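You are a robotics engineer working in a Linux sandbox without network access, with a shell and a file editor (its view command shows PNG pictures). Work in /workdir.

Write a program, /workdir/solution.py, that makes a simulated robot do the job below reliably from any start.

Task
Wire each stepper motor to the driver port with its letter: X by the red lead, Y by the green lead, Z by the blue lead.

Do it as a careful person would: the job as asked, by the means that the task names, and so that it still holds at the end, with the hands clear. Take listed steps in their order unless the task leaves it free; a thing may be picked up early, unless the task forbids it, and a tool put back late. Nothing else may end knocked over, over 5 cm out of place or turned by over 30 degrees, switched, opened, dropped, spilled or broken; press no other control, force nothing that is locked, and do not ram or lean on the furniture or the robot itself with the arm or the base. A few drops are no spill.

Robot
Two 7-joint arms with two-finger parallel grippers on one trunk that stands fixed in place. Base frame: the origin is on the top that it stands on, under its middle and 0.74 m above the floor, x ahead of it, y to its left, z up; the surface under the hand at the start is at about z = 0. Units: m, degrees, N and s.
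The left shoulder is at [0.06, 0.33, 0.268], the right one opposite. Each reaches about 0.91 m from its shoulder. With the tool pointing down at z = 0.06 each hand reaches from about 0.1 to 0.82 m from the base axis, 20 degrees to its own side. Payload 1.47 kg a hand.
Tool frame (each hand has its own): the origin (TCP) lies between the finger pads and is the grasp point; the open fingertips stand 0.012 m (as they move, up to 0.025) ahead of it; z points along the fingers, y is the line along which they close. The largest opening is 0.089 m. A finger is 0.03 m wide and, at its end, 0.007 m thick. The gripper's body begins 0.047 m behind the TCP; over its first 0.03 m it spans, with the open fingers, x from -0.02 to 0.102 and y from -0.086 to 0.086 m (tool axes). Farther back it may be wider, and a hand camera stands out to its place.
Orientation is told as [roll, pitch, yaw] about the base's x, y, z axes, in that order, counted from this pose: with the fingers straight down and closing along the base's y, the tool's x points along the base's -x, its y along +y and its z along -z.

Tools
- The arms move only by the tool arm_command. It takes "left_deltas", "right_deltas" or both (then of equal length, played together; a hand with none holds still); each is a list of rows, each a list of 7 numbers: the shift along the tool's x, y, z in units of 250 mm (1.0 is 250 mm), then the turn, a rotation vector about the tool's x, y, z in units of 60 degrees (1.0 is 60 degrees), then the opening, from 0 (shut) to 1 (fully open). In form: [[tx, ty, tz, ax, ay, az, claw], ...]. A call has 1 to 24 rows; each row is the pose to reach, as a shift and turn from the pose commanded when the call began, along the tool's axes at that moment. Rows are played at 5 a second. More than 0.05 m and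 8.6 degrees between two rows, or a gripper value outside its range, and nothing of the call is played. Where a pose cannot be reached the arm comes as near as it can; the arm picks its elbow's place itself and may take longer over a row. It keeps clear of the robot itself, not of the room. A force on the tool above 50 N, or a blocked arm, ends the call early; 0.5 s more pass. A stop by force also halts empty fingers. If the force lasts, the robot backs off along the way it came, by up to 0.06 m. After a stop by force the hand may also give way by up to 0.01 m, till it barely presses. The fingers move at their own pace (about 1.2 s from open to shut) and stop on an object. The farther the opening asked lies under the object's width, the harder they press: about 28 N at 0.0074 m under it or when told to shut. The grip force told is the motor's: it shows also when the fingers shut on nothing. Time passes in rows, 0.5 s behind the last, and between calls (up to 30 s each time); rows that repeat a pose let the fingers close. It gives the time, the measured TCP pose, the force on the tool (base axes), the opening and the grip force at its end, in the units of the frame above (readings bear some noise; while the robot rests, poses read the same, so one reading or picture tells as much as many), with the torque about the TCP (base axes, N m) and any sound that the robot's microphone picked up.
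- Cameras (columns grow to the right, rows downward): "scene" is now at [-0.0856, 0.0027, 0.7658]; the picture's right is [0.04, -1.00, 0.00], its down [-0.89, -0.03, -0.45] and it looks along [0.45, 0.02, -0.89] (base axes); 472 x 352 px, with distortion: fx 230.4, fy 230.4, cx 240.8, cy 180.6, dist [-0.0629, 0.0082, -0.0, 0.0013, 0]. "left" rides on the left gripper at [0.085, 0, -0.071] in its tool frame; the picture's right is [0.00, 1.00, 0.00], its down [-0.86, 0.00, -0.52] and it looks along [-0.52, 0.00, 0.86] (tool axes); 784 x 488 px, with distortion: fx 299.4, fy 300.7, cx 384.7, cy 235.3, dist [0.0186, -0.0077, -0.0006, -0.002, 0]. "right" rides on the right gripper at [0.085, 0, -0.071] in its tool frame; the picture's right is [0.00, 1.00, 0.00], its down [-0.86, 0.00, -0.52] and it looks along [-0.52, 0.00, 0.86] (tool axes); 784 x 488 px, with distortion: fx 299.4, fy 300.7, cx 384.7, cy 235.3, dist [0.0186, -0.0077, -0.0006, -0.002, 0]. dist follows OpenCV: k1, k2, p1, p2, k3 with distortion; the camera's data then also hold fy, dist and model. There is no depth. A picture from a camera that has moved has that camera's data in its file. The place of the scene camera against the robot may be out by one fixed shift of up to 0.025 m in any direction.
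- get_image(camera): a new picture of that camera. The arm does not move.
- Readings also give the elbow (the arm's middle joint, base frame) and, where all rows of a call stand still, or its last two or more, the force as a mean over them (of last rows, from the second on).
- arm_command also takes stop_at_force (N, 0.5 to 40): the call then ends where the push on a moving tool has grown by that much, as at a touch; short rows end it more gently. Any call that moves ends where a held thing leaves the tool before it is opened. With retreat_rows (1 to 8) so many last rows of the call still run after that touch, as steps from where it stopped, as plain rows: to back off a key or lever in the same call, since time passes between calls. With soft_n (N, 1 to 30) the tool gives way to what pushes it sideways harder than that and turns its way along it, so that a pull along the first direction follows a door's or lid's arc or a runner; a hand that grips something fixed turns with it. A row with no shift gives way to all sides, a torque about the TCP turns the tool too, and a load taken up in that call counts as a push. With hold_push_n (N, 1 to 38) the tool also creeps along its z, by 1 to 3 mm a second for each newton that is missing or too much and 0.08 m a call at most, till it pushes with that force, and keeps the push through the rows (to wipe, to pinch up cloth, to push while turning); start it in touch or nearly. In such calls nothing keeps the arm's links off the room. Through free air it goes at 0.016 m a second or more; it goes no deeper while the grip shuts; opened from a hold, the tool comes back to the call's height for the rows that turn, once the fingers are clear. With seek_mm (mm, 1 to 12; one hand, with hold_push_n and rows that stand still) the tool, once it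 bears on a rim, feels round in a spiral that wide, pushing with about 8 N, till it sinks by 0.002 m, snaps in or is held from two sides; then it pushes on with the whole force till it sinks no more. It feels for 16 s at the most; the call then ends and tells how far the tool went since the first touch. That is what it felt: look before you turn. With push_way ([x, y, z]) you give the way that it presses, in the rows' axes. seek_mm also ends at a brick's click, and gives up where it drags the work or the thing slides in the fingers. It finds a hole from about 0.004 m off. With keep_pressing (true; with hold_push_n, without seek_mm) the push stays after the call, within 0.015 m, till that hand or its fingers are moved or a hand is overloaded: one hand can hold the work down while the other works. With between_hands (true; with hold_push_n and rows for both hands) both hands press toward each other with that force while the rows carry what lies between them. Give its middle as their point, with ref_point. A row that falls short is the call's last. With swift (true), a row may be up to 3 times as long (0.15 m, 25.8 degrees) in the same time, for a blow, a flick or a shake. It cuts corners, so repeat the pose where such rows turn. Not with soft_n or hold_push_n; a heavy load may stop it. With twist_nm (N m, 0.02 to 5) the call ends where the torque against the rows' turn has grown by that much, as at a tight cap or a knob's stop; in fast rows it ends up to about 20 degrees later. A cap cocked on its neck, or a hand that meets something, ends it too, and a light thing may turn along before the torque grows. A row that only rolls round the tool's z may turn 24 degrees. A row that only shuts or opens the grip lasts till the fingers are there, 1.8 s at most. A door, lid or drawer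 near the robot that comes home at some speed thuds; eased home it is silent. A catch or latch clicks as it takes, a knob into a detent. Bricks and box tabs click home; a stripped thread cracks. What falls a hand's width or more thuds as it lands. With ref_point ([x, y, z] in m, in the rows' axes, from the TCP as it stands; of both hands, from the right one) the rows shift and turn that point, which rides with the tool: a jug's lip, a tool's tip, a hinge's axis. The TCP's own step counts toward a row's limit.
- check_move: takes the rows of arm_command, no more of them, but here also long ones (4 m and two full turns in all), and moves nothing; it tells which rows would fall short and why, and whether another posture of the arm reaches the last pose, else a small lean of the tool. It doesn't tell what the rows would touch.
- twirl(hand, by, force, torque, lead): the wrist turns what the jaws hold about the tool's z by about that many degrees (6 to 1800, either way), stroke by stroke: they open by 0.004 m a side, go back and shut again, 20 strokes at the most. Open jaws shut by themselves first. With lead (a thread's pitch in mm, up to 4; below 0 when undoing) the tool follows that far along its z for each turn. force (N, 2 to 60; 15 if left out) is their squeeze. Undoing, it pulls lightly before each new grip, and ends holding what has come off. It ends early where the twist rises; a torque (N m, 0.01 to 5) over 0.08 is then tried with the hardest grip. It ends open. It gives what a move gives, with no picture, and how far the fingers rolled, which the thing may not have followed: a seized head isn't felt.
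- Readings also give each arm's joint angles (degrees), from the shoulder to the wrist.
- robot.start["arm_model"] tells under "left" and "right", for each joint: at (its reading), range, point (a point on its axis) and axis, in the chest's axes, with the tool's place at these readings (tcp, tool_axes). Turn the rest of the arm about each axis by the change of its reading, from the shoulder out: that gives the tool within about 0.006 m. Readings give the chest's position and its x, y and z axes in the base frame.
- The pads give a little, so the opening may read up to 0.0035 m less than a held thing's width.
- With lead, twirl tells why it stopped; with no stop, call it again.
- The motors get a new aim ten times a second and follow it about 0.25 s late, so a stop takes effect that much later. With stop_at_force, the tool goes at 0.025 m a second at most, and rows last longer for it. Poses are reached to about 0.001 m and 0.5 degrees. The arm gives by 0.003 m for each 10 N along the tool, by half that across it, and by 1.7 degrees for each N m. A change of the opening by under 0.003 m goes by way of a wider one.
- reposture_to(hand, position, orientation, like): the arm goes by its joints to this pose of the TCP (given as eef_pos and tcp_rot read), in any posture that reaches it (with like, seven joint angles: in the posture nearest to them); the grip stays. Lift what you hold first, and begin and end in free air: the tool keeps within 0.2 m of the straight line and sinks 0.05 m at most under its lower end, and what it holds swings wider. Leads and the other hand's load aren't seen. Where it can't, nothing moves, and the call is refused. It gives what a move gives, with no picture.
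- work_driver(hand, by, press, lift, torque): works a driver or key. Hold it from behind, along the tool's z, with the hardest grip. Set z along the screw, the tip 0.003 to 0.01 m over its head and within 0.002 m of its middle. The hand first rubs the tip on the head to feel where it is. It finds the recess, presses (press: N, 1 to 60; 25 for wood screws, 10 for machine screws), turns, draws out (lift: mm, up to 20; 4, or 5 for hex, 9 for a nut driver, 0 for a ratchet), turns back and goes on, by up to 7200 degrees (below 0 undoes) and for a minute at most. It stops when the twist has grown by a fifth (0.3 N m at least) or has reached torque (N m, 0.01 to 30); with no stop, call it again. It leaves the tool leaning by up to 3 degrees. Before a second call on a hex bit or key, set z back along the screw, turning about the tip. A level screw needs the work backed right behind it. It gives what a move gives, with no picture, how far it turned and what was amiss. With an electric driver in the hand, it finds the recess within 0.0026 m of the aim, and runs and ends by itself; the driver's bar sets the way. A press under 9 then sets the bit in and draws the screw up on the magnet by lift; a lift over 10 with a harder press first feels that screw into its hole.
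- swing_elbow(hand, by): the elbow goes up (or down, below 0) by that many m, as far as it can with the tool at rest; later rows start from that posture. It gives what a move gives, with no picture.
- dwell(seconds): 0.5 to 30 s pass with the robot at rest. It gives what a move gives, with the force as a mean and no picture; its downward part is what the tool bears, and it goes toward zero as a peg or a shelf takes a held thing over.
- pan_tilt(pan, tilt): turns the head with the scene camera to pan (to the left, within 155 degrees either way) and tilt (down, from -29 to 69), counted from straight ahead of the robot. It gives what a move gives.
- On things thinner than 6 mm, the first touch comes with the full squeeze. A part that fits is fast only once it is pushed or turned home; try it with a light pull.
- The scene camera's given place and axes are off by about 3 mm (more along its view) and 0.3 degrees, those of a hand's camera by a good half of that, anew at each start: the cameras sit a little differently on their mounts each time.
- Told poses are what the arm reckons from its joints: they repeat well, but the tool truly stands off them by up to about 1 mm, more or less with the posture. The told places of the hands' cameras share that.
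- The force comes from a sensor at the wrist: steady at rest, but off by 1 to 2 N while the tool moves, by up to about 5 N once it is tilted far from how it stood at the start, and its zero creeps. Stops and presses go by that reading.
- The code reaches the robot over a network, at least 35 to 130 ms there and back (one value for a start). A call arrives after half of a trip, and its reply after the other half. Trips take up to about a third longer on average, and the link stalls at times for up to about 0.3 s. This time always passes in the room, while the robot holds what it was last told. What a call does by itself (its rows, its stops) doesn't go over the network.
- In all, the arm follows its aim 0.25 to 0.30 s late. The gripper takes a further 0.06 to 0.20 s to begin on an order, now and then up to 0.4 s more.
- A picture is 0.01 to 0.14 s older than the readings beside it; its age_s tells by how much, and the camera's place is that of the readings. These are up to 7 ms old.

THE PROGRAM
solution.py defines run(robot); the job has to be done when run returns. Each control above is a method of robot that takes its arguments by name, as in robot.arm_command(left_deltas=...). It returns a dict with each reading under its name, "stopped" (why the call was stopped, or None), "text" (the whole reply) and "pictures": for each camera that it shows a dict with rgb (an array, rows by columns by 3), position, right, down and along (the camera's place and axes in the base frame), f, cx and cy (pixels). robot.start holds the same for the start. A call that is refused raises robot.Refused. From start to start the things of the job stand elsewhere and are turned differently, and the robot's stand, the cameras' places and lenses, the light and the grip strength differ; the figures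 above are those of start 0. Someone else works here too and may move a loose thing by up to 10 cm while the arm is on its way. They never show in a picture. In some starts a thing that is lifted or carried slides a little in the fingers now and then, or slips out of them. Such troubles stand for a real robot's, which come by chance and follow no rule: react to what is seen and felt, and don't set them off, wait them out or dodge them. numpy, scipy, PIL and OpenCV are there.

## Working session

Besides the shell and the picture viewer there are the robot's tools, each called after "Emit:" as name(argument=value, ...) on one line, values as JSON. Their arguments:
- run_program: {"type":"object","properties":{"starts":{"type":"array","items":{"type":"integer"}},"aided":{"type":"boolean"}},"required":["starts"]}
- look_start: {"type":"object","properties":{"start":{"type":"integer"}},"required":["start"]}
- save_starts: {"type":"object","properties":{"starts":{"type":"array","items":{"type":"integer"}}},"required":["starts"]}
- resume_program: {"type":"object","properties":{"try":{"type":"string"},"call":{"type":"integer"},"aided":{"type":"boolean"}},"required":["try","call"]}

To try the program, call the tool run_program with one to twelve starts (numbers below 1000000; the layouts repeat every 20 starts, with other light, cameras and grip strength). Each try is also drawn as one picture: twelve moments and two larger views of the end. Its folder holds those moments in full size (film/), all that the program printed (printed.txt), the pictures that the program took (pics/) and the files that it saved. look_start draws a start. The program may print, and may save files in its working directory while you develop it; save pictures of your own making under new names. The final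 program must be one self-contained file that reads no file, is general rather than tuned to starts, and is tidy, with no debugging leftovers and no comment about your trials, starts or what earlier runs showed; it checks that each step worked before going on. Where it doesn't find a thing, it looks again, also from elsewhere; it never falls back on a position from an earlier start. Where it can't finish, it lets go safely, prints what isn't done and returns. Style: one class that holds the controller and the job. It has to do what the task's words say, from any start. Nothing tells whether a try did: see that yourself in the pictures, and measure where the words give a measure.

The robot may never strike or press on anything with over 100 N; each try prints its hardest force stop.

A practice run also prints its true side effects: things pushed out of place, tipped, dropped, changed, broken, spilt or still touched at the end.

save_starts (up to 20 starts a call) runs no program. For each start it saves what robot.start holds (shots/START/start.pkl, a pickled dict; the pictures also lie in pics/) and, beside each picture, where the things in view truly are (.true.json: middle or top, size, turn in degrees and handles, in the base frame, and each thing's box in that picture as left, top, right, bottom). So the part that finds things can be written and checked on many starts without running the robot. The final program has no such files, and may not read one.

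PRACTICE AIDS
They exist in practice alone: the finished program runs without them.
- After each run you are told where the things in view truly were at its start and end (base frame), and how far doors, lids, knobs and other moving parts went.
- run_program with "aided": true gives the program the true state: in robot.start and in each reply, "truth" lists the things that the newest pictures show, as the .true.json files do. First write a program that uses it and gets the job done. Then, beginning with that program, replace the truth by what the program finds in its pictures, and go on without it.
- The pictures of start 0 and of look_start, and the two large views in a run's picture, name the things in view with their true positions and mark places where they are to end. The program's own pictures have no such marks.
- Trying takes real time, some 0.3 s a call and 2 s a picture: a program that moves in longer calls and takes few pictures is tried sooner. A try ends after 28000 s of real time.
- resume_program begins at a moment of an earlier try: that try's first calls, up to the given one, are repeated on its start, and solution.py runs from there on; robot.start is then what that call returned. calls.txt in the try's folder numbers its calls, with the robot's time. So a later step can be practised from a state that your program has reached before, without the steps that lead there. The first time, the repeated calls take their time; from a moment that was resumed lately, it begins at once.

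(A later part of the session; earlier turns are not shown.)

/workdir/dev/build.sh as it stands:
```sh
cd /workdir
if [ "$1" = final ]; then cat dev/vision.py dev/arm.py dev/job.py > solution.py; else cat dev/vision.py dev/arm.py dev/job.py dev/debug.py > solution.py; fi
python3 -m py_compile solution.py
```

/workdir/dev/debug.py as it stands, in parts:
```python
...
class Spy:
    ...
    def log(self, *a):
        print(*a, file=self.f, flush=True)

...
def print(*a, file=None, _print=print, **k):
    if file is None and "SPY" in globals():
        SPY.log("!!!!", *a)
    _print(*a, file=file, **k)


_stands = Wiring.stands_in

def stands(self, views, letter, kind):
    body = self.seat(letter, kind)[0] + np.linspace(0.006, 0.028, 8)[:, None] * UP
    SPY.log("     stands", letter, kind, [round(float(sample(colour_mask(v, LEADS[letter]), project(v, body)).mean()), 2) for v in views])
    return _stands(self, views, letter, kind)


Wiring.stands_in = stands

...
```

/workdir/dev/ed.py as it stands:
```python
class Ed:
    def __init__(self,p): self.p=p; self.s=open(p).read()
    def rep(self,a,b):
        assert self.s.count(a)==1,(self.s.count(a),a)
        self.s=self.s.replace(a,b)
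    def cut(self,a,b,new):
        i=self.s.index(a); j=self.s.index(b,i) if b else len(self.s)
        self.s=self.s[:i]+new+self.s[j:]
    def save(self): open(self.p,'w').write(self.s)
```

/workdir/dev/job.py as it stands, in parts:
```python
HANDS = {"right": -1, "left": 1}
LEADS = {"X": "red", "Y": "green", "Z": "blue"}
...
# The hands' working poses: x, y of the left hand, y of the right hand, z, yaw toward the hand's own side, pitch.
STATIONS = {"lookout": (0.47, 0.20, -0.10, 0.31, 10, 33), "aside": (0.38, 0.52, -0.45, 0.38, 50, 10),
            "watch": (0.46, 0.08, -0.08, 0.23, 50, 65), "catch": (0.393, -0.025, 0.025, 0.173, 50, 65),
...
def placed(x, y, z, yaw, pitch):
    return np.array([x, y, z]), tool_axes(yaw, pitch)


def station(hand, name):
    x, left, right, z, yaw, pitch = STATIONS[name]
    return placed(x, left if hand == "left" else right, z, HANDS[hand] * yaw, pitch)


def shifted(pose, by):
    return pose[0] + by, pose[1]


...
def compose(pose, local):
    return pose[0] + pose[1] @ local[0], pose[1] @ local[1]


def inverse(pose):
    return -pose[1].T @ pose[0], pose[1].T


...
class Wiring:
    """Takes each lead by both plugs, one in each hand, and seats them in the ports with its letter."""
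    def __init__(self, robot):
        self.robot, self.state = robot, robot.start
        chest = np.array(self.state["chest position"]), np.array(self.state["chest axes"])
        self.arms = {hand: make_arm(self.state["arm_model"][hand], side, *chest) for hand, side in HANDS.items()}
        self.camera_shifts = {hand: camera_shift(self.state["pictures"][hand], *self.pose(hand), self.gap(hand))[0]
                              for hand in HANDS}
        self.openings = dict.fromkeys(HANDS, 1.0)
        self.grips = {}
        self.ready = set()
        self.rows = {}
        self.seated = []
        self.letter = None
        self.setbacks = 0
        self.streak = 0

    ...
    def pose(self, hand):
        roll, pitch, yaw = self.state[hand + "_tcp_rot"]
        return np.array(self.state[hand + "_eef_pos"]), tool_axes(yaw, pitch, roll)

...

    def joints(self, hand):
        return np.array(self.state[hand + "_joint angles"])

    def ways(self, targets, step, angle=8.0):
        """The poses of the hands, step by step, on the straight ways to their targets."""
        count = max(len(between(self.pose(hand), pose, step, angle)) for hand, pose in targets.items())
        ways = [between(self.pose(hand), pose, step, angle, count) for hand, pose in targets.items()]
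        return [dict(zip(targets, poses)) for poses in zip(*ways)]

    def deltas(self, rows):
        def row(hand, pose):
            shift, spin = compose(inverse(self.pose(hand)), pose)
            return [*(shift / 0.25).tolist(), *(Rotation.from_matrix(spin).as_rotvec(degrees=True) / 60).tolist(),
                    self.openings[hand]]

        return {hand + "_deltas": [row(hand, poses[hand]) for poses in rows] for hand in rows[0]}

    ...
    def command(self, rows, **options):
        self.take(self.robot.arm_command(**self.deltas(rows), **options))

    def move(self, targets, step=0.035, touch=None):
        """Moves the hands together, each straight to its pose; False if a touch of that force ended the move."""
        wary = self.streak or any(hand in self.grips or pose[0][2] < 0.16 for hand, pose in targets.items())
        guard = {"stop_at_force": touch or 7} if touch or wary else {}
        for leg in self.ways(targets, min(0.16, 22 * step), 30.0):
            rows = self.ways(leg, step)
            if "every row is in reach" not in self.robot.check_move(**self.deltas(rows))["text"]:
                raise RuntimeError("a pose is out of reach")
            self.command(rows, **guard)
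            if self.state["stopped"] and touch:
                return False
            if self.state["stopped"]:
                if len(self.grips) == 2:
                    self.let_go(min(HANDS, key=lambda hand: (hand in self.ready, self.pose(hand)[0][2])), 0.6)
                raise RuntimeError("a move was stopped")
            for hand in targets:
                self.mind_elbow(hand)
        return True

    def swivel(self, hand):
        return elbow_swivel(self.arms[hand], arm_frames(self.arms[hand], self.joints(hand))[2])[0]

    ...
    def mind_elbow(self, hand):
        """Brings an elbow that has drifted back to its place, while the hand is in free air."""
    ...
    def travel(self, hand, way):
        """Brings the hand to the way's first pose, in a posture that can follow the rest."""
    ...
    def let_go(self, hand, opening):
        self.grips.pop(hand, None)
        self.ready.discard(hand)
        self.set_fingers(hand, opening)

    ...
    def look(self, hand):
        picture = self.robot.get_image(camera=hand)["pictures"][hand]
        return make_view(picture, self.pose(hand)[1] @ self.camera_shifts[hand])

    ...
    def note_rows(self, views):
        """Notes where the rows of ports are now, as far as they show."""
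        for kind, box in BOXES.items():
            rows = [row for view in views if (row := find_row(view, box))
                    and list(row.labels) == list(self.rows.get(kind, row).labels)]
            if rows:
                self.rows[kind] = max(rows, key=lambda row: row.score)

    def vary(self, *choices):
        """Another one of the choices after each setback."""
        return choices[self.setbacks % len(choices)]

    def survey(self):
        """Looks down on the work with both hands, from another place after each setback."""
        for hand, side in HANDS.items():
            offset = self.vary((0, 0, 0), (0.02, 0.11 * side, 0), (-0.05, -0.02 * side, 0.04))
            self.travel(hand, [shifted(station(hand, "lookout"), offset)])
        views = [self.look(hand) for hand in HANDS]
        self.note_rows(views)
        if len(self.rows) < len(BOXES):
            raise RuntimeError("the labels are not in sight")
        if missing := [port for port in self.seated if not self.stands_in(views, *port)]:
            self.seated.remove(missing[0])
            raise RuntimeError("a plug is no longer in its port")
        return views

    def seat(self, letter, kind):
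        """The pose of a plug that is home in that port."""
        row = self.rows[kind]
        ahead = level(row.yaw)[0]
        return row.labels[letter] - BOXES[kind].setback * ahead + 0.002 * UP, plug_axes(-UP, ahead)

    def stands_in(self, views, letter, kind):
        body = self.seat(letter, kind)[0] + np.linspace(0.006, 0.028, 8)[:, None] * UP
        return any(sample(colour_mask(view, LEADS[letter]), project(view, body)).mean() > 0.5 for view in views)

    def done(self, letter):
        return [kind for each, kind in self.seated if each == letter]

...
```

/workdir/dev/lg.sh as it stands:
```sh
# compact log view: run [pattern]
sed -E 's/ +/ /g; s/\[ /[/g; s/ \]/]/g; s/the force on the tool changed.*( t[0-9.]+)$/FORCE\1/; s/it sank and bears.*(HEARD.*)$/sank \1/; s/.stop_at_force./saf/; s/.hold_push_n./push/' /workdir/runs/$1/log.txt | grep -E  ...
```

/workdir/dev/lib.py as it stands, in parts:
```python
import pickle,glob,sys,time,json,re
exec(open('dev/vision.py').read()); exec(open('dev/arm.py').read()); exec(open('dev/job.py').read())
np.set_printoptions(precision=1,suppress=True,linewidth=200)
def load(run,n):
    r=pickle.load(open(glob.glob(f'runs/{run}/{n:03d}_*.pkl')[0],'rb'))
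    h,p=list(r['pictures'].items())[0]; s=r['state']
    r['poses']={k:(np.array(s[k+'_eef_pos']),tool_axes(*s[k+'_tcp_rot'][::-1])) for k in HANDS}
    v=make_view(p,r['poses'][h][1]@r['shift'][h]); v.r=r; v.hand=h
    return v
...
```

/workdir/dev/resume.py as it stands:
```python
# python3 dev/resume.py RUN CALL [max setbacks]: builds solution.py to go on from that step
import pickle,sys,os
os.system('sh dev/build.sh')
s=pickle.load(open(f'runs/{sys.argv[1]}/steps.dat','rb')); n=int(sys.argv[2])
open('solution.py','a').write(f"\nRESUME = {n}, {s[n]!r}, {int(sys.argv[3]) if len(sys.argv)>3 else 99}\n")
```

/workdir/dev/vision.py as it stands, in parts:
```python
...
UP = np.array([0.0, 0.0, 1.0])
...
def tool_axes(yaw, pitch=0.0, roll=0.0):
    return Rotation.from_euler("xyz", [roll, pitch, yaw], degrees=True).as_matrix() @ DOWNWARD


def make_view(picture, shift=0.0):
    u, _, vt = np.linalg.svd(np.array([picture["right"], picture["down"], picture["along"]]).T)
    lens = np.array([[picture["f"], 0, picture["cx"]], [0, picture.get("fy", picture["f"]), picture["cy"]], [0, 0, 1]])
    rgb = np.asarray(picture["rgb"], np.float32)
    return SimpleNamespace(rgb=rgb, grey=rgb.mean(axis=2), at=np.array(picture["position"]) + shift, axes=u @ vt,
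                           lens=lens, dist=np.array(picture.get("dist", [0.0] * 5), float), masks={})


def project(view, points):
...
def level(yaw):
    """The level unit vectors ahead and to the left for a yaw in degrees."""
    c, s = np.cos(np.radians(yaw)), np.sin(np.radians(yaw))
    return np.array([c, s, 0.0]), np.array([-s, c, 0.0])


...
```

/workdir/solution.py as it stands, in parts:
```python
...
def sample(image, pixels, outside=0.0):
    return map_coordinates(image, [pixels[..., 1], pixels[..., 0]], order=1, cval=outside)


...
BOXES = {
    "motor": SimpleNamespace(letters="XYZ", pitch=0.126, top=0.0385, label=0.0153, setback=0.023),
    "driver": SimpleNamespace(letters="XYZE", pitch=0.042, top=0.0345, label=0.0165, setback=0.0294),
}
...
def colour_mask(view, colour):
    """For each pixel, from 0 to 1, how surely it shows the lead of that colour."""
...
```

View /workdir/view/a.png

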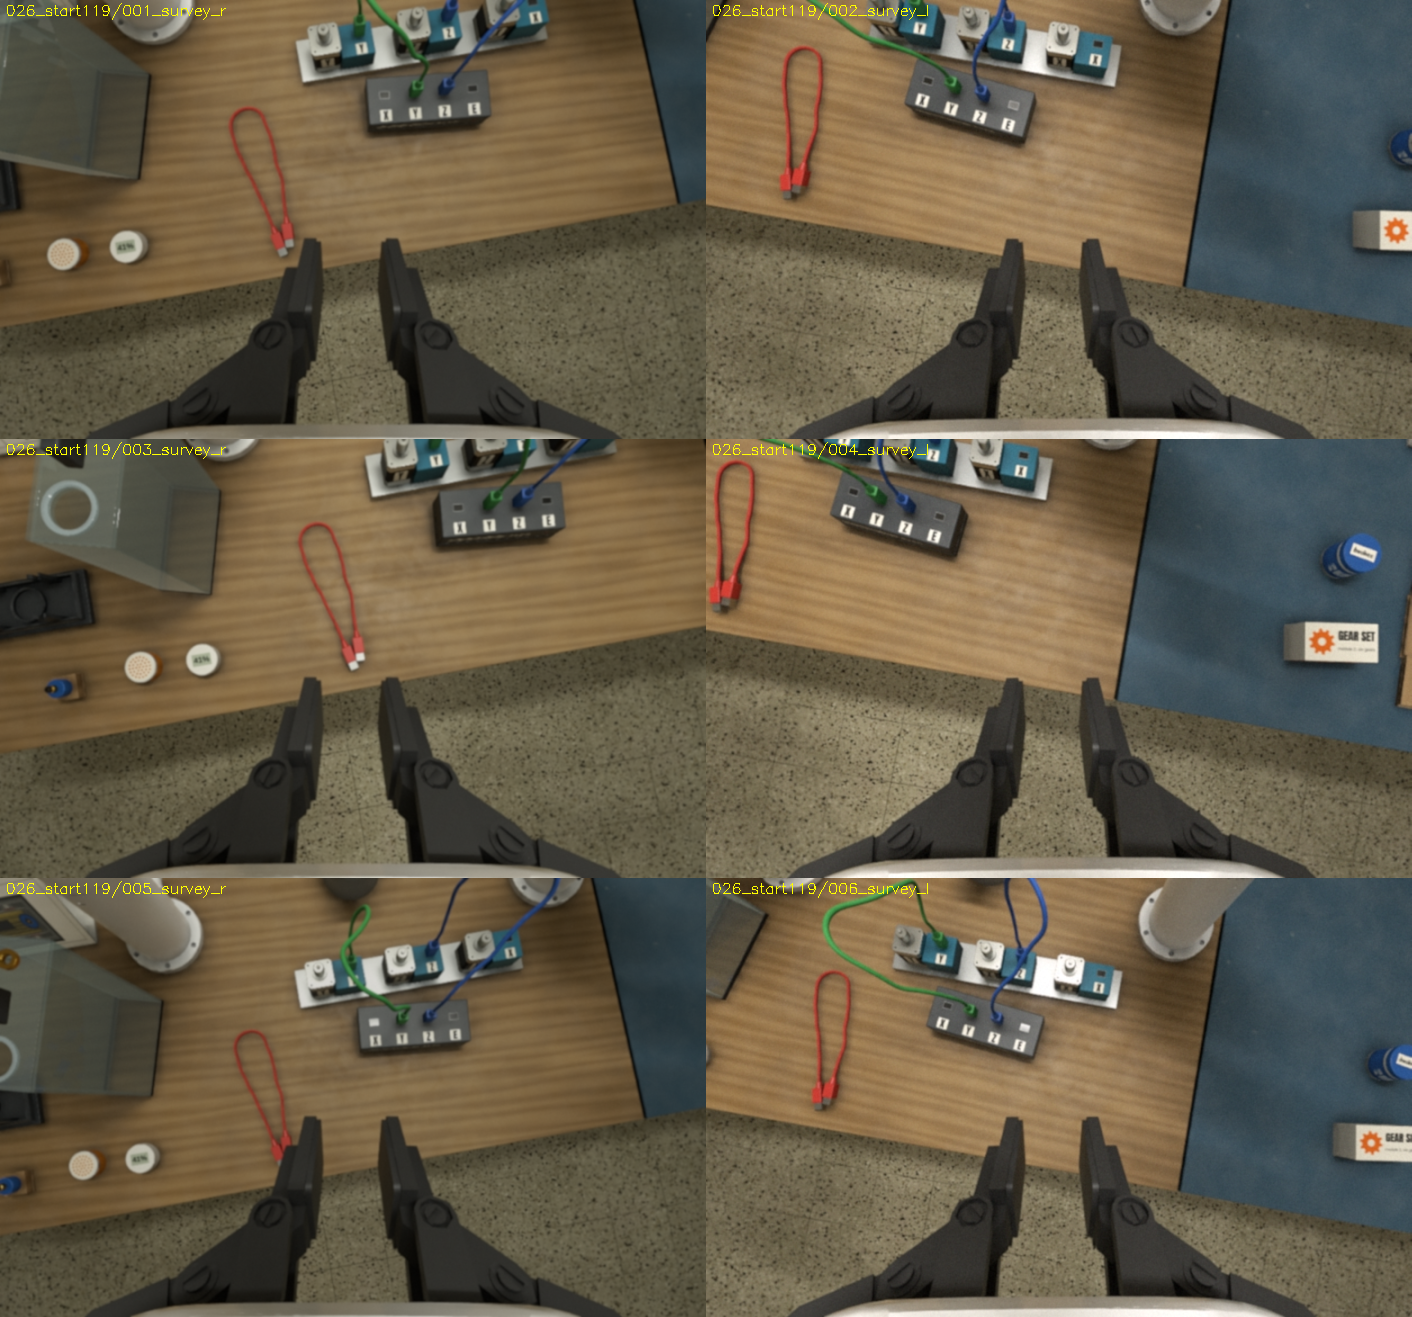

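```bash
cd /workdir; sh dev/lg.sh 026_start119 "." 190 | awk '$1>=600 && $1<=656' | head -50; cat > dev/t40.py <<'E'
import re,glob,numpy as np,collections
st=collections.defaultdict(list)
for f in sorted(glob.glob('runs/02[2-5]_*/log.txt')):
    for l in open(f):
        m=re.match(r'(\d+) (\S+)',l)
        if not m: continue
        for h,F in re.findall(r'([rl]) \[[^\]]*\] \[[^\]]*\] F\[([^\]]*)\]',l):
            F=np.array(F.split(),float)
            st[m.group(2)].append((np.linalg.norm(F),f.split('/')[1],m.group(1)))
for k,v in sorted(st.items()):
    a=np.array([x[0] for x in v]); v.sort(reverse=True)
    print(f'{k:32s} n{len(a):5d} med {np.median(a):.1f} p99 {np.percentile(a,99):.1f}',[(round(x[0],1),x[1][0:3]+x[1][-3:],x[2]) for x in v[:4]])
E
python3 dev/t40.py | sed 's/np.float64//g'; ls shots | head -30; ls shots/0
```

```text
600 unplug>close_on>set_fingers r [293.4 70. 63.3] [0 65 -6] F[1.8 2.1 -0.7] g15.2 j[-3 70 59 90 -3 85 -119] s55 t857.1
602 unplug r [294.9 70.2 84.2] [0 65 -6] F[1.1 1.6 -1.2] g15.2 j[-4 69 61 91 -2 86 -118] s55 {saf: 25} HEARD pop t860.0
603 unplug>mind_elbow swing_elbow r [294.8 69.4 84.3] [0 65 -6] F[1.2 1.3 -1.3] g15.2 j[0 62 53 91 4 86 -124] s46 t861.1
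605 unplug r [293.9 70. 118.1] [1 65 -5] F[1.2 1.6 -1.6] g15.2 j[-2 59 56 92 6 87 -122] s45 {saf: 7} t863.2
607 unplug r [362.8 51.3 150.5] [0 50 -25] F[1. 0.9 -1.] g15.2 j[-13 43 58 102 10 73 -116] s36 {saf: 7} t867.2
609 catch>hang r [362.7 51.5 270.] [0 50 -25] F[1.2 1.1 -1.5] g15.2 j[-17 35 64 94 15 86 -110] s34 {saf: 7} t872.8
610 catch>hang>mind_elbow swing_elbow r [362.6 51.4 270.1] [0 50 -25] F[1.3 1. -1.6] g15.2 j[-21 41 72 95 9 85 -105] s42 t873.9
612 catch>hang>travel l [370.6 409.3 265.3] [0 30 45] F[-0.4 0. -0.6] g32.0 j[-113 39 108 117 -14 98 -127] s45 t875.6
614 catch>hang>travel l [381.1 518.7 380.6] [0 10 50] F[-0.1 -0.4 -0.3] g32.0 j[-123 38 119 100 -25 106 -132] s50 t877.4
616 catch>hang>travel r [352.8 39. 306.7] [-13 46 -61] F[1.2 0.7 -1.5] g15.2 j[-44 22 85 110 26 75 -91] s25 {saf: 7} t879.8
617 catch>hang>travel>mind_elbow swing_elbow r [352.4 39.5 307.4] [-13 46 -61] F[1.1 0.6 -1.4] g15.2 j[-44 40 94 111 7 70 -77] s46 t881.0
619 catch>hang>travel r [342.1 27.6 342.8] [-19 38 -91] F[1.3 0.5 -1.3] g15.2 j[-69 32 117 121 11 60 -52] s36 {saf: 7} t883.4
621 catch>hang>travel r [332.5 15. 381.1] [-20 28 -117] F[0.9 0.3 -1.5] g15.2 j[-88 32 138 124 6 57 -19] s30 {saf: 7} t885.8
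622 catch>hang>travel>mind_elbow swing_elbow r [332.9 15.1 380.9] [-20 28 -118] F[1. 0.2 -1.5] g15.2 j[-75 40 130 124 -7 58 -8] s43 t886.9
624 catch>hang>travel r [322.1 3.9 416.9] [-16 19 -142] F[-0.4 0.8 -3.5] g15.2 j[-86 34 145 119 -11 66 21] s31 {saf: 7} t889.3
625 catch>hang>travel>mind_elbow swing_elbow r [321.7 3.2 417.3] [-16 20 -142] F[-0.4 0.7 -2.8] g15.2 j[-75 39 139 118 -19 68 28] s41 t890.4
627 catch>hang>travel r [311.3 -8.2 451.3] [-9 13 -166] F[-2.2 2.2 -8.7] g15.2 j[-81 28 148 106 -19 83 52] s26 {saf: 7} t892.8
628 catch>hang>travel>mind_elbow swing_elbow r [311.8 -8.3 452.2] [-9 13 -166] F[-2.2 1.8 -8.3] g15.2 j[-63 35 139 105 -29 87 61] s41 t894.0
630 catch>hang>travel r [302.3 -20.8 493.] [0 10 170] F[0.1 0.4 -1.3] g15.2 j[-66 18 139 86 -23 105 78] s23 {saf: 7} HEARD pop t896.5
631 catch>hang>travel>mind_elbow swing_elbow r [301.9 -21.3 492.6] [0 10 170] F[0.5 0.2 -1.1] g15.2 j[-43 27 129 85 -33 110 86] s41 t897.8
633 catch>hang r [318.5 -45. 492.5] [0 10 -168] F[0.3 0.6 -1.2] g15.2 j[-43 37 133 89 -39 111 67] s57 {saf: 7} t899.8
634 catch>hang>mind_elbow swing_elbow r [319.2 -45.4 492.6] [0 10 -168] F[0.5 0.4 -1.2] g15.2 j[-49 34 134 90 -35 108 64] s50 t900.8
636 catch>hang r [336.1 -69. 491.8] [0 10 -145] F[0.1 0.6 -1.5] g14.8 j[-46 43 136 92 -40 110 43] s66 {saf: 7} t902.7
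637 catch>hang>mind_elbow swing_elbow r [335.7 -69. 491.8] [0 10 -145] F[0.4 0.3 -1.] g14.8 j[-64 33 138 93 -29 102 33] s46 t903.9
639 catch>hang r [352.9 -93.6 491.4] [0 10 -123] F[0.3 0.1 -1.2] g14.8 j[-59 41 136 93 -32 105 12] s61 {saf: 7} t905.9
640 catch>hang>mind_elbow swing_elbow r [352.8 -93.9 491.3] [0 10 -123] F[0.5 0.5 -1.] g14.8 j[-69 35 137 94 -26 101 7] s50 t907.0
642 catch>hang r [369.9 -117.6 490.8] [0 10 -100] F[0.3 0.5 -1.1] g14.8 j[-63 40 133 91 -28 105 -15] s61 {saf: 7} t909.0
643 catch>hang>mind_elbow swing_elbow r [369.9 -117.9 491.6] [0 10 -100] F[0.6 0.7 -1.5] g14.8 j[-77 32 136 92 -19 101 -24] s45 t910.1
645 catch>travel l [408.2 405.7 346.3] [0 28 50] F[-0.2 -0.5 -0.4] g32.0 j[-106 32 106 101 -8 106 -124] s41 t911.7
647 catch>travel l [434.3 293. 313.7] [0 47 50] F[-0.6 0.3 -0.6] g32.0 j[-82 35 88 101 5 102 -116] s41 t913.2
649 catch>travel l [460.1 180.4 280.2] [0 65 50] F[-0.8 0.2 -0.4] g32.0 j[-61 47 77 100 14 93 -109] s48 t914.8
650 catch dwell t918.4
652 catch l [413.8 119.1 229.8] [0 65 50] F[-0.9 1.2 -0.9] g32.0 j[-62 45 79 116 16 78 -113] s46 t920.0
653 catch PIC 10 left
655 catch l [506.5 40.6 229.6] [0 65 50] F[-0.7 0.6 -0.4] g32.0 j[-35 56 68 90 12 80 -105] s51 t921.9
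656 catch PIC 11 left
catch                            n 1997 med 0.9 p99 5.8 [((6.6), '025109', '622'), ((6.5), '025109', '656'), ((6.5), '025109', '615'), ((6.5), '025109', '649')]
catch>close_on>set_fingers       n  152 med 0.9 p99 4.9 [((5.7), '025109', '1074'), ((5.2), '025109', '851'), ((4.6), '023114', '490'), ((4.5), '025116', '523')]
catch>hang                       n  284 med 0.7 p99 2.7 [((4.1), '025109', '746'), ((3.5), '025109', '748'), ((2.9), '025116', '61'), ((2.7), '025111', '505')]
catch>hang>mind_elbow            n  170 med 0.7 p99 2.8 [((3.4), '025109', '749'), ((3.0), '025116', '62'), ((2.7), '025111', '508'), ((2.1), '025116', '271')]
catch>hang>mind_elbow>reposture  n    4 med 1.4 p99 1.6 [((1.6), '024115', '234'), ((1.4), '024115', '237'), ((1.4), '024115', '236'), ((1.4), '024115', '235')]
catch>hang>travel                n  262 med 0.6 p99 2.8 [((4.0), '025109', '743'), ((3.2), '025109', '741'), ((2.9), '025111', '502'), ((2.8), '025109', '370')]
catch>hang>travel>mind_elbow     n  147 med 0.6 p99 3.4 [((6.2), '025109', '379'), ((4.1), '025109', '744'), ((2.6), '025111', '503'), ((2.3), '025111', '500')]
catch>hang>travel>reposture      n    1 med 0.5 p99 0.5 [((0.5), '025119', '113')]
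catch>let_go>set_fingers         n    1 med 0.7 p99 0.7 [((0.7), '022100', '533')]
catch>mind_elbow                 n  259 med 0.9 p99 6.0 [((6.6), '025109', '650'), ((6.5), '025109', '616'), ((6.1), '025109', '499'), ((5.9), '025109', '533')]
catch>open_and_back_off          n    4 med 0.9 p99 4.0 [((4.0), '025109', '247'), ((1.2), '025117', '400'), ((0.5), '023112', '248'), ((0.4), '023101', '128')]
catch>open_and_back_off>let_go>set_fingers n    5 med 1.5 p99 4.5 [((4.5), '025116', '524'), ((4.1), '025109', '245'), ((1.5), '025117', '398'), ((0.6), '023112', '246')]
catch>present                    n  203 med 0.7 p99 3.0 [((3.3), '025109', '767'), ((3.2), '023114', '417'), ((3.0), '025109', '770'), ((2.5), '023114', '414')]
catch>present>mind_elbow         n  123 med 0.7 p99 3.4 [((3.5), '023114', '418'), ((3.4), '025109', '771'), ((3.3), '025109', '768'), ((3.1), '023114', '415')]
catch>travel                     n  287 med 0.9 p99 5.8 [((12.6), '023115', '460'), ((6.5), '023115', '478'), ((6.3), '025109', '629'), ((5.8), '025109', '512')]
catch>travel>mind_elbow          n   54 med 1.0 p99 8.4 [((11.2), '023115', '461'), ((5.9), '025109', '513'), ((5.8), '025109', '630'), ((5.3), '025109', '633')]
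catch>travel>reposture           n   23 med 1.1 p99 5.1 [((5.6), '025109', '820'), ((3.4), '025108', '135'), ((3.4), '025108', '348'), ((3.2), '025111', '576')]
insert                           n  187 med 1.0 p99 5.5 [((16.1), '022101', '337'), ((5.6), '025109', '942'), ((5.5), '025109', '944'), ((4.6), '025116', '408')]
insert>approach                  n  310 med 0.9 p99 5.4 [((5.6), '022101', '339'), ((5.5), '022101', '339'), ((5.5), '022101', '345'), ((5.4), '025109', '938')]
insert>approach>mind_elbow       n   32 med 0.9 p99 4.3 [((4.8), '025109', '961'), ((3.1), '023114', '159'), ((2.5), '025111', '212'), ((2.3), '024115', '398')]
insert>lay_slack                 n   53 med 0.7 p99 3.7 [((3.9), '022105', '181'), ((3.5), '022105', '187'), ((3.5), '022105', '169'), ((3.4), '022105', '163')]
insert>lay_slack>mind_elbow      n   15 med 0.8 p99 1.4 [((1.4), '022102', '164'), ((1.4), '022107', '496'), ((1.2), '022107', '488'), ((1.2), '022107', '493')]
insert>mind_elbow                n   26 med 1.2 p99 5.6 [((6.1), '025109', '945'), ((4.0), '023114', '145'), ((3.8), '025116', '660'), ((3.6), '025108', '625')]
insert>open_and_back_off         n  115 med 1.0 p99 4.7 [((5.9), '025109', '954'), ((4.7), '025116', '418'), ((4.6), '025116', '671'), ((4.1), '023114', '781')]
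insert>open_and_back_off>let_go>set_fingers n  115 med 0.9 p99 4.8 [((5.8), '025109', '952'), ((4.8), '025116', '416'), ((4.6), '025116', '669'), ((4.5), '023114', '587')]
insert>push_home                 n  233 med 1.5 p99 5.4 [((10.9), '025109', '950'), ((6.0), '025109', '948'), ((5.6), '025111', '636'), ((5.0), '023115', '536')]
insert>push_home>press           n  135 med 14.7 p99 23.3 [((25.8), '022107', '476'), ((23.8), '023114', '606'), ((22.2), '023114', '761'), ((19.7), '025106', '663')]
insert>retreat                   n   99 med 0.9 p99 5.1 [((5.3), '025109', '956'), ((5.1), '025109', '958'), ((3.9), '023114', '783'), ((3.9), '023114', '591')]
insert>retreat>mind_elbow        n    5 med 0.6 p99 2.5 [((2.5), '023115', '154'), ((0.9), '025119', '557'), ((0.6), '023105', '343'), ((0.3), '023105', '177')]
let_hang                         n  845 med 0.6 p99 3.5 [((5.5), '025109', '1079'), ((4.7), '025109', '857'), ((4.6), '022100', '294'), ((4.6), '025109', '810')]
let_hang>let_go>set_fingers      n    1 med 0.3 p99 0.3 [((0.3), '022100', '295')]
let_hang>mind_elbow              n  426 med 0.7 p99 3.8 [((5.1), '025109', '1080'), ((4.9), '025109', '811'), ((4.2), '025109', '858'), ((4.1), '025109', '1083')]
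let_hang>open_and_back_off       n   69 med 0.8 p99 3.9 [((4.0), '025109', '814'), ((3.8), '025109', '461'), ((3.4), '023114', '704'), ((3.2), '023114', '457')]
let_hang>open_and_back_off>let_go>set_fingers n   69 med 0.8 p99 4.2 [((4.5), '025109', '812'), ((4.1), '025109', '459'), ((3.5), '023114', '455'), ((3.0), '023114', '262')]
let_hang>open_and_back_off>mind_elbow n    9 med 0.8 p99 1.9 [((1.9), '025116', '333'), ((1.9), '024115', '540'), ((1.1), '022110', '310'), ((0.9), '022102', '444')]
pick                             n  496 med 0.5 p99 1.7 [((2.2), '025109', '737'), ((2.1), '025109', '735'), ((2.0), '023114', '638'), ((1.7), '023114', '631')]
pick>close_on>set_fingers        n   66 med 0.5 p99 1.4 [((1.8), '025109', '733'), ((1.2), '023114', '641'), ((1.2), '023112', '525'), ((1.1), '024115', '454')]
pick>mind_elbow                  n  113 med 0.5 p99 1.3 [((1.8), '025109', '724'), ((1.3), '023114', '635'), ((1.2), '024115', '444'), ((1.2), '023112', '515')]
pick>travel                      n  289 med 0.5 p99 2.4 [((3.4), '025109', '994'), ((2.9), '025109', '708'), ((2.5), '025109', '996'), ((2.4), '025109', '711')]
pick>travel>mind_elbow           n  138 med 0.5 p99 2.6 [((3.3), '025109', '709'), ((2.7), '025109', '712'), ((2.5), '023114', '623'), ((2.1), '025109', '999')]
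pick>travel>reposture            n   10 med 0.6 p99 1.2 [((1.2), '024115', '433'), ((0.9), '025116', '438'), ((0.7), '025117', '248'), ((0.7), '025118', '240')]
survey>travel                    n  260 med 0.7 p99 3.4 [((4.1), '025109', '984'), ((3.6), '025109', '986'), ((3.6), '025109', '688'), ((3.3), '023114', '613')]
survey>travel>mind_elbow         n   26 med 0.8 p99 2.8 [((3.0), '025109', '686'), ((2.2), '023114', '359'), ((2.2), '024115', '630'), ((2.0), '023115', '311')]
survey>travel>reposture          n   16 med 0.8 p99 2.6 [((2.7), '025109', '1'), ((2.2), '025108', '4'), ((1.5), '025116', '4'), ((1.5), '025111', '1')]
tidy>let_go>set_fingers          n   11 med 1.1 p99 3.9 [((4.0), '025109', '366'), ((2.4), '023115', '575'), ((2.1), '025109', '1089'), ((1.9), '025108', '340')]
tidy>put_down                    n   52 med 0.6 p99 4.5 [((5.3), '025109', '659'), ((3.7), '025109', '662'), ((3.2), '025109', '665'), ((2.7), '023114', '340')]
tidy>put_down>let_go>set_fingers n    9 med 0.5 p99 0.9 [((0.9), '022104', '606'), ((0.6), '023101', '346'), ((0.6), '022100', '544'), ((0.5), '023114', '353')]
tidy>put_down>mind_elbow         n   32 med 0.6 p99 4.9 [((5.3), '025109', '660'), ((3.9), '025109', '663'), ((2.6), '023114', '341'), ((2.3), '025109', '1097')]
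tidy>put_down>travel             n    6 med 0.7 p99 2.0 [((2.1), '022101', '349'), ((1.7), '022105', '189'), ((0.7), '022104', '596'), ((0.7), '022104', '594')]
tidy>put_down>travel>mind_elbow  n    1 med 0.6 p99 0.6 [((0.6), '022104', '597')]
tidy>withdraw                    n   14 med 0.4 p99 3.4 [((3.8), '023114', '509'), ((0.9), '022100', '546'), ((0.7), '025109', '1113'), ((0.6), '022104', '608')]
tidy>withdraw>mind_elbow         n    4 med 0.4 p99 0.7 [((0.7), '022104', '609'), ((0.5), '023115', '592'), ((0.4), '023115', '308'), ((0.4), '023114', '356')]
unplug                           n   19 med 2.1 p99 4.1 [((4.1), '022100', '284'), ((3.9), '023115', '565'), ((3.8), '023115', '570'), ((3.7), '023115', '568')]
unplug>approach                  n   10 med 1.1 p99 4.8 [((5.0), '022100', '274'), ((3.1), '023115', '558'), ((2.3), '022100', '274'), ((1.6), '022107', '386')]
unplug>approach>mind_elbow       n    1 med 0.7 p99 0.7 [((0.7), '022101', '356')]
unplug>close_on>open_and_back_off n    2 med 0.5 p99 0.7 [((0.7), '022101', '367'), ((0.4), '022105', '206')]
unplug>close_on>open_and_back_off>let_go>set_fingers n    2 med 0.6 p99 0.8 [((0.8), '022101', '365'), ((0.4), '022105', '204')]
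unplug>close_on>set_fingers      n    5 med 3.0 p99 4.9 [((5.0), '023115', '566'), ((4.3), '022100', '282'), ((3.0), '022107', '394'), ((0.9), '022101', '364')]
unplug>travel                    n    7 med 0.7 p99 2.5 [((2.5), '023115', '556'), ((2.1), '022100', '272'), ((1.6), '022107', '384'), ((0.7), '022105', '193')]
0
1
10
11
12
13
14
15
16
17
18
19
2
3
4
5
6
7
8
9
pics
start.pkl
```

```bash
cd /workdir; ls shots/0/pics; python3 - <<'E'
import json,glob
f=glob.glob('shots/0/pics/*scene.true.json')[0]
print(open(f).read()[:2500])
E
```

```text
000_left.json
000_left.png
000_left.true.json
000_right.json
000_right.png
000_right.true.json
000_scene.json
000_scene.png
000_scene.true.json
{"time_s": 0.0, "things": [{"name": "red motor lead", "centre": [0.287, -0.311, 0.003], "corners": [[0.385, -0.286, 0.007], [0.36, -0.24, 0.007], [0.208, -0.327, 0.002], [0.228, -0.363, 0.002]], "top_z": 0.007, "box": [306, 164, 344, 210]}, {"name": "red plug", "centre": [0.383, -0.228, 0.007], "size": [0.015, 0.013, 0.037], "yaw": -61.0, "tilt": 90, "foot_top_z": [0.0, 0.013], "box": [298, 160, 307, 171]}, {"name": "red plug", "centre": [0.408, -0.273, 0.007], "size": [0.015, 0.013, 0.037], "yaw": -61.0, "tilt": 90, "foot_top_z": [0.0, 0.013], "box": [309, 154, 317, 165]}, {"name": "green motor lead", "centre": [0.274, 0.045, 0.036], "corners": [[0.341, -0.02, 0.007], [0.303, 0.096, 0.043], [0.221, 0.094, 0.056], [0.236, -0.006, 0.036]], "top_z": 0.056, "box": [208, 171, 249, 199]}, {"name": "green plug", "centre": [0.343, -0.047, 0.007], "size": [0.015, 0.013, 0.037], "yaw": -176.0, "tilt": 90, "foot_top_z": [0.0, 0.014], "box": [247, 170, 260, 174]}, {"name": "green plug", "centre": [0.29, -0.055, 0.008], "size": [0.015, 0.013, 0.037], "yaw": -173.0, "tilt": 90, "foot_top_z": [0.0,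 0.016], "box": [249, 182, 262, 187]}, {"name": "blue motor lead", "centre": [0.255, 0.358, 0.003], "corners": [[0.356, 0.364, 0.007], [0.181, 0.391, 0.002], [0.171, 0.353, 0.002], [0.346, 0.313, 0.007]], "top_z": 0.007, "box": [129, 166, 161, 214]}, {"name": "blue plug", "centre": [0.382, 0.359, 0.007], "size": [0.015, 0.013, 0.037], "yaw": -101.0, "tilt": 90, "foot_top_z": [0.0, 0.013], "box": [147, 156, 154, 166]}, {"name": "blue plug", "centre": [0.372, 0.308, 0.007], "size": [0.015, 0.013, 0.037], "yaw": -101.0, "tilt": 90, "foot_top_z": [0.0, 0.013], "box": [159, 159, 166, 169]}, {"name": "stepper driver unit", "centre": [0.287, 0.078, 0.017], "size": [0.176, 0.068, 0.034], "yaw": 91.0, "tilt": 0, "foot_top_z": [0.0, 0.034], "box": [194, 172, 244, 193]}, {"name": "motor test rig", "centre": [0.198, 0.069, 0.036], "size": [0.38, 0.064, 0.072], "yaw": 89.0, "tilt": 0, "foot_top_z": [0.0, 0.072], "box": [165, 195, 277, 219]}, {"name": "dry box hood", "centre": [0.235, -0.41, 0.1], "size": [0.161, 0.077, 0.2], "yaw": 165.0, "tilt": 0, "foot_top_z": [0.0, 0.2], "box": [342, 154, 395, 224]}, {"name": "humidity gauge", "centre": [0.42, -0.415, 0.01], "size": [0.045, 0.045, 0.019], "yaw": 90.0, "tilt": 0, "foot_top_z": [0.0, 0.019], "box": [343, 151, 356, 163]}]}
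```

```bash
cd /workdir; cat > dev/t41.py <<'E'
exec(open('dev/lib.py').read())
lay=[]
for s in range(20):
    T=json.load(open(f'shots/{s}/pics/000_scene.true.json'))['things']
    rig=next(t for t in T if t['name']=='motor test rig'); drv=next(t for t in T if t['name']=='stepper driver unit')
    pl=[t['centre'] for t in T if t['name'].endswith('plug')]
    print(s,rig['centre'][:2],rig['yaw'],drv['centre'][:2],drv['yaw'],'plugs x',min(p[0] for p in pl),max(p[0] for p in pl),'y',min(p[1] for p in pl),max(p[1] for p in pl))
    lay.append((rig,drv,pl))
st=pickle.load(open('shots/0/start.pkl','rb'))
def cam(pose,hand):
    p=st['pictures'][hand]; v=make_view(p)
    P=(np.array(st[hand+'_eef_pos']),tool_axes(*st[hand+'_tcp_rot'][::-1]))
    v.at,v.axes=compose(pose,compose(inverse(P),(v.at,v.axes))); return v
def margins(x,z,pitch,dy=0):
    out=[]
    for hand,side in HANDS.items():
        v=cam(placed(x,(0.2 if hand=='left' else -0.1)+dy*side,z,side*10,pitch),hand)
        m=[]
        for rig,drv,pl in lay:
            a,l=level(rig['yaw']-90)
            pts=[np.array([*rig['centre'][:2],0])+a*(0.0143-0.023)+l*(0.027+k*0.126)+UP*0.069 for k in (-1,0,1)]
            m.append(project(v,pts)[:,1].min())
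        # desk x hidden by finger tips
        tip=compose(placed(x,0,z,0,pitch),(np.array([0.015,0,0.025]),np.eye(3)))[0]; c=cam(placed(x,0,z,0,pitch),hand).at
        out.append((round(min(m)),round(np.median(m))))
    return out,round((c+(tip-c)*c[2]/(c[2]-tip[2]))[0],3),round(c[2],3)
for a in [(0.47,0.31,33),(0.47,0.31,37),(0.47,0.34,33),(0.46,0.33,33),(0.47,0.33,37),(0.49,0.33,40),(0.49,0.33,40,0.1),(0.49,0.31,33,0.11),(0.42,0.35,33),(0.5,0.3,45),(0.52,0.3,50),(0.45,0.33,28),(0.44,0.33,25)]: print(a,margins(*a))
E
python3 dev/t41.py
```

```text
0 [0.198, 0.069] 89.0 [0.287, 0.078] 91.0 plugs x 0.29 0.408 y -0.273 0.359
1 [0.198, 0.056] 90.0 [0.286, 0.043] 87.0 plugs x 0.317 0.43 y -0.279 0.371
2 [0.195, 0.076] 87.0 [0.297, 0.077] 93.0 plugs x 0.282 0.437 y -0.242 0.302
3 [0.194, 0.076] 87.0 [0.297, 0.081] 93.0 plugs x 0.367 0.456 y -0.149 0.313
4 [0.189, 0.073] 85.0 [0.29, 0.065] 90.0 plugs x 0.295 0.453 y -0.245 0.298
5 [0.205, 0.054] 91.0 [0.304, 0.057] 84.0 plugs x 0.352 0.441 y -0.207 0.262
6 [0.193, 0.065] 85.0 [0.296, 0.065] 89.0 plugs x 0.302 0.43 y -0.234 0.266
7 [0.199, 0.068] 90.0 [0.307, 0.076] 85.0 plugs x 0.386 0.43 y -0.193 0.341
8 [0.198, 0.047] 88.0 [0.29, 0.065] 90.0 plugs x 0.351 0.464 y -0.152 0.312
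9 [0.183, 0.066] 93.0 [0.29, 0.064] 87.0 plugs x 0.3 0.46 y -0.289 0.321
10 [0.196, 0.077] 89.0 [0.293, 0.084] 95.0 plugs x 0.36 0.461 y -0.243 0.34
11 [0.207, 0.073] 90.0 [0.306, 0.082] 96.0 plugs x 0.367 0.452 y -0.174 0.254
12 [0.199, 0.048] 92.0 [0.304, 0.053] 93.0 plugs x 0.344 0.456 y -0.212 0.278
13 [0.196, 0.069] 92.0 [0.292, 0.078] 87.0 plugs x 0.32 0.453 y -0.2 0.261
14 [0.205, 0.055] 89.0 [0.302, 0.053] 88.0 plugs x 0.33 0.433 y -0.261 0.299
15 [0.202, 0.061] 91.0 [0.307, 0.051] 83.0 plugs x 0.289 0.401 y -0.216 0.325
16 [0.19, 0.065] 90.0 [0.285, 0.058] 90.0 plugs x 0.36 0.403 y -0.276 0.341
17 [0.191, 0.078] 85.0 [0.29, 0.065] 90.0 plugs x 0.347 0.442 y -0.157 0.301
18 [0.192, 0.048] 93.0 [0.287, 0.045] 87.0 plugs x 0.378 0.426 y -0.149 0.284
19 [0.19, 0.065] 90.0 [0.287, 0.05] 84.0 plugs x 0.332 0.454 y -0.187 0.372
(0.47, 0.31, 33) ([(-30, -10), (-10, 1)], np.float64(0.463), np.float64(0.416))
(0.47, 0.31, 37) ([(1, 19), (19, 29)], np.float64(0.441), np.float64(0.418))
(0.47, 0.34, 33) ([(-9, 10), (10, 20)], np.float64(0.465), np.float64(0.446))
(0.46, 0.33, 33) ([(-8, 12), (11, 22)], np.float64(0.454), np.float64(0.436))
(0.47, 0.33, 37) ([(14, 32), (32, 41)], np.float64(0.441), np.float64(0.438))
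(0.49, 0.33, 40) ([(22, 38), (38, 47)], np.float64(0.444), np.float64(0.44))
(0.49, 0.33, 40, 0.1) ([(11, 27), (26, 35)], np.float64(0.444), np.float64(0.44))
(0.49, 0.31, 33, 0.11) ([(-60, -40), (-43, -32)], np.float64(0.483), np.float64(0.416))
(0.42, 0.35, 33) ([(35, 54), (53, 63)], np.float64(0.415), np.float64(0.456))
(0.5, 0.3, 45) ([(31, 46), (46, 54)], np.float64(0.429), np.float64(0.411))
(0.52, 0.3, 50) ([(53, 66), (66, 73)], np.float64(0.421), np.float64(0.411))
(0.45, 0.33, 28) ([(-40, -17), (-18, -6)], np.float64(0.473), np.float64(0.433))
(0.44, 0.33, 25) ([(-56, -32), (-33, -20)], np.float64(0.481), np.float64(0.431))
```

```bash
cd /workdir; cp dev/job.py dev/job_v6.py; python3 - <<'E'
exec(open('dev/ed.py').read())
e=Ed('dev/job.py')
e.rep('"lookout": (0.47, 0.20, -0.10, 0.31, 10, 33)','"lookout": (0.48, 0.20, -0.10, 0.33, 10, 37)')
e.rep('''        self.seated = []
''','''        self.seated = []
        self.doubted = set()
''')
e.cut('    def move(self, targets','    def swivel(self','''    def move(self, targets, step=0.035, touch=None):
        """Moves the hands together, each straight to its pose; False if a touch of that force ended the move."""
        wary = touch or self.streak or any(hand in self.grips or pose[0][2] < 0.16 for hand, pose in targets.items())
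        calm = {hand: self.force(hand) for hand in targets}
        for leg in self.ways(targets, min(0.16, 22 * step), 30.0):
            rows = self.ways(leg, step)
            if "every row is in reach" not in self.robot.check_move(**self.deltas(rows))["text"]:
                raise RuntimeError("a pose is out of reach")
            load = max(np.linalg.norm(self.force(hand) - calm[hand]) for hand in targets)
            self.command(rows, **{"stop_at_force": max((touch or 7) - float(load), 4)} if wary else {})
            if self.state["stopped"] and touch:
                return False
            if self.state["stopped"]:
                if len(self.grips) == 2:
                    self.let_go(min(HANDS, key=lambda hand: (hand in self.ready, self.pose(hand)[0][2])), 0.6)
                raise RuntimeError("a move was stopped")
            for hand in targets:
                self.mind_elbow(hand)
        return True

''')
e.rep('''    def joints(self, hand):''','''    def force(self, hand):
        return np.array(self.state[hand + "_ft_force"])

    def joints(self, hand):''')
e.cut('            offset = self.vary((0, 0, 0)','    def seat(self','''            offset = self.vary((0, 0, 0), (0.01, 0.1 * side, 0.02), (-0.02, -0.03 * side, -0.02))
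            self.travel(hand, [shifted(station(hand, "lookout"), offset)])
        views = [self.look(hand) for hand in HANDS]
        self.note_rows(views)
        if len(self.rows) < len(BOXES) or np.ptp([row.middle[0] for row in self.rows.values()]) < 0.04:
            self.rows = {}
            raise RuntimeError("the two rows of labels are not in sight")
        missing = {port for port in self.seated if self.shows_empty(views, *port)}
        self.seated = [port for port in self.seated if port not in missing & self.doubted]
        self.doubted = missing - self.doubted
        if missing:
            raise RuntimeError("a plug does not show in its port")
        return views

''')
e.cut('    def stands_in(self','    def done(self','''    def shows_empty(self, views, letter, kind):
        """Whether the views that take in the port all show it without its plug."""
        body = self.seat(letter, kind)[0] + np.linspace(0.006, 0.024, 8)[:, None] * UP
        return 0 <= max(sample(colour_mask(view, LEADS[letter]), project(view, body), -9.0).mean() for view in views) < 0.5

''')
e.save()
e=Ed('dev/debug.py')
e.rep('_stands = Wiring.stands_in','_stands = Wiring.shows_empty\nWiring.doubted = set()')
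e.rep('Wiring.stands_in = stands','Wiring.shows_empty = stands')
e.rep('np.linspace(0.006, 0.028, 8)','np.linspace(0.006, 0.024, 8)')
e.rep('project(v, body)).mean()','project(v, body), -9.0).mean()')
e.save()
E
python3 dev/resume.py 025_start119 557 3; tail -c 200 solution.py | head -c 100
```

```text
00\x00j.\x01\x00\x00\x86\x94j\x19\x01\x00\x00j\x03\x01\x00\x00\x86\x94j\x19\x01\x00\x00j.\x01\x00\x0
```

Emit:
resume_program(try="025_start119", call=557, aided=true)

```text
start 119: the program ran to its end; ended at 1256 s after 240 calls; force stops 0; side effects: none; picture: runs/027_start119/film.png
truly, at the start (base frame, m): red motor lead middle [0.328, -0.203, 0.003]; red plug middle [0.437, -0.138, 0.007], turned -71.0 degrees; red plug middle [0.454, -0.187, 0.007], turned -71.0 degrees; green motor lead middle [0.35, 0.052, 0.003]; green plug middle [0.382, -0.062, 0.007], turned -163.0 degrees; green plug middle [0.332, -0.077, 0.007], turned -163.0 degrees; blue motor lead middle [0.315, 0.313, 0.003]; blue plug middle [0.427, 0.372, 0.007], turned -74.0 degrees; blue plug middle [0.441, 0.322, 0.007], turned -74.0 degrees; stepper driver unit middle [0.287, 0.05, 0.017], turned 84.0 degrees; dry box hood middle [0.235, -0.41, 0.1], turned 165.0 degrees; humidity gauge middle [0.42, -0.415, 0.01], turned 90.0 degrees; motor test rig middle [0.19, 0.065, 0.036], turned 90.0 degrees
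truly, at the end (base frame, m): red motor lead middle [0.446, -0.172, 0.013]; red plug middle [0.396, -0.22, 0.008], turned -107.0 degrees; red plug middle [0.429, -0.043, 0.007], turned -178.0 degrees; green motor lead middle [0.243, -0.019, 0.153]; green plug middle [0.278, 0.029, 0.04], turned 84.0 degrees; green plug middle [0.183, -0.033, 0.046], turned 89.0 degrees; blue motor lead middle [0.223, 0.1, 0.159]; blue plug middle [0.183, 0.092, 0.046], turned 90.0 degrees; blue plug middle [0.282, 0.071, 0.04], turned 84.0 degrees; humidity gauge middle [0.42, -0.415, 0.01], turned 90.0 degrees; dry box hood middle [0.235, -0.41, 0.1], turned 165.0 degrees; desiccant pod middle [0.415, -0.505, 0.009], turned 90.0 degrees; stepper driver unit middle [0.287, 0.05, 0.017], turned 84.0 degrees; motor test rig middle [0.19, 0.065, 0.036], turned 90.0 degrees; boxed gear set middle [0.365, 0.705, 0.018], turned 98.0 degrees; tub of bushes middle [0.235, 0.715, 0.019], turned 80.0 degrees
Setback: no part of the red lead lies free to be taken.
Setback: no part of the red lead lies free to be taken.
Setback: the red lead had to be laid out anew.
Setback: the red plug is not where it was expected.
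Setback: the red plug is not where it was expected.
Setback: the red plug is not where it was expected.
Setback: the red plug is not where it was expected.
Not done: the red lead is not in the motor's X port.
Not done: the red lead is not in the driver's X port.
```

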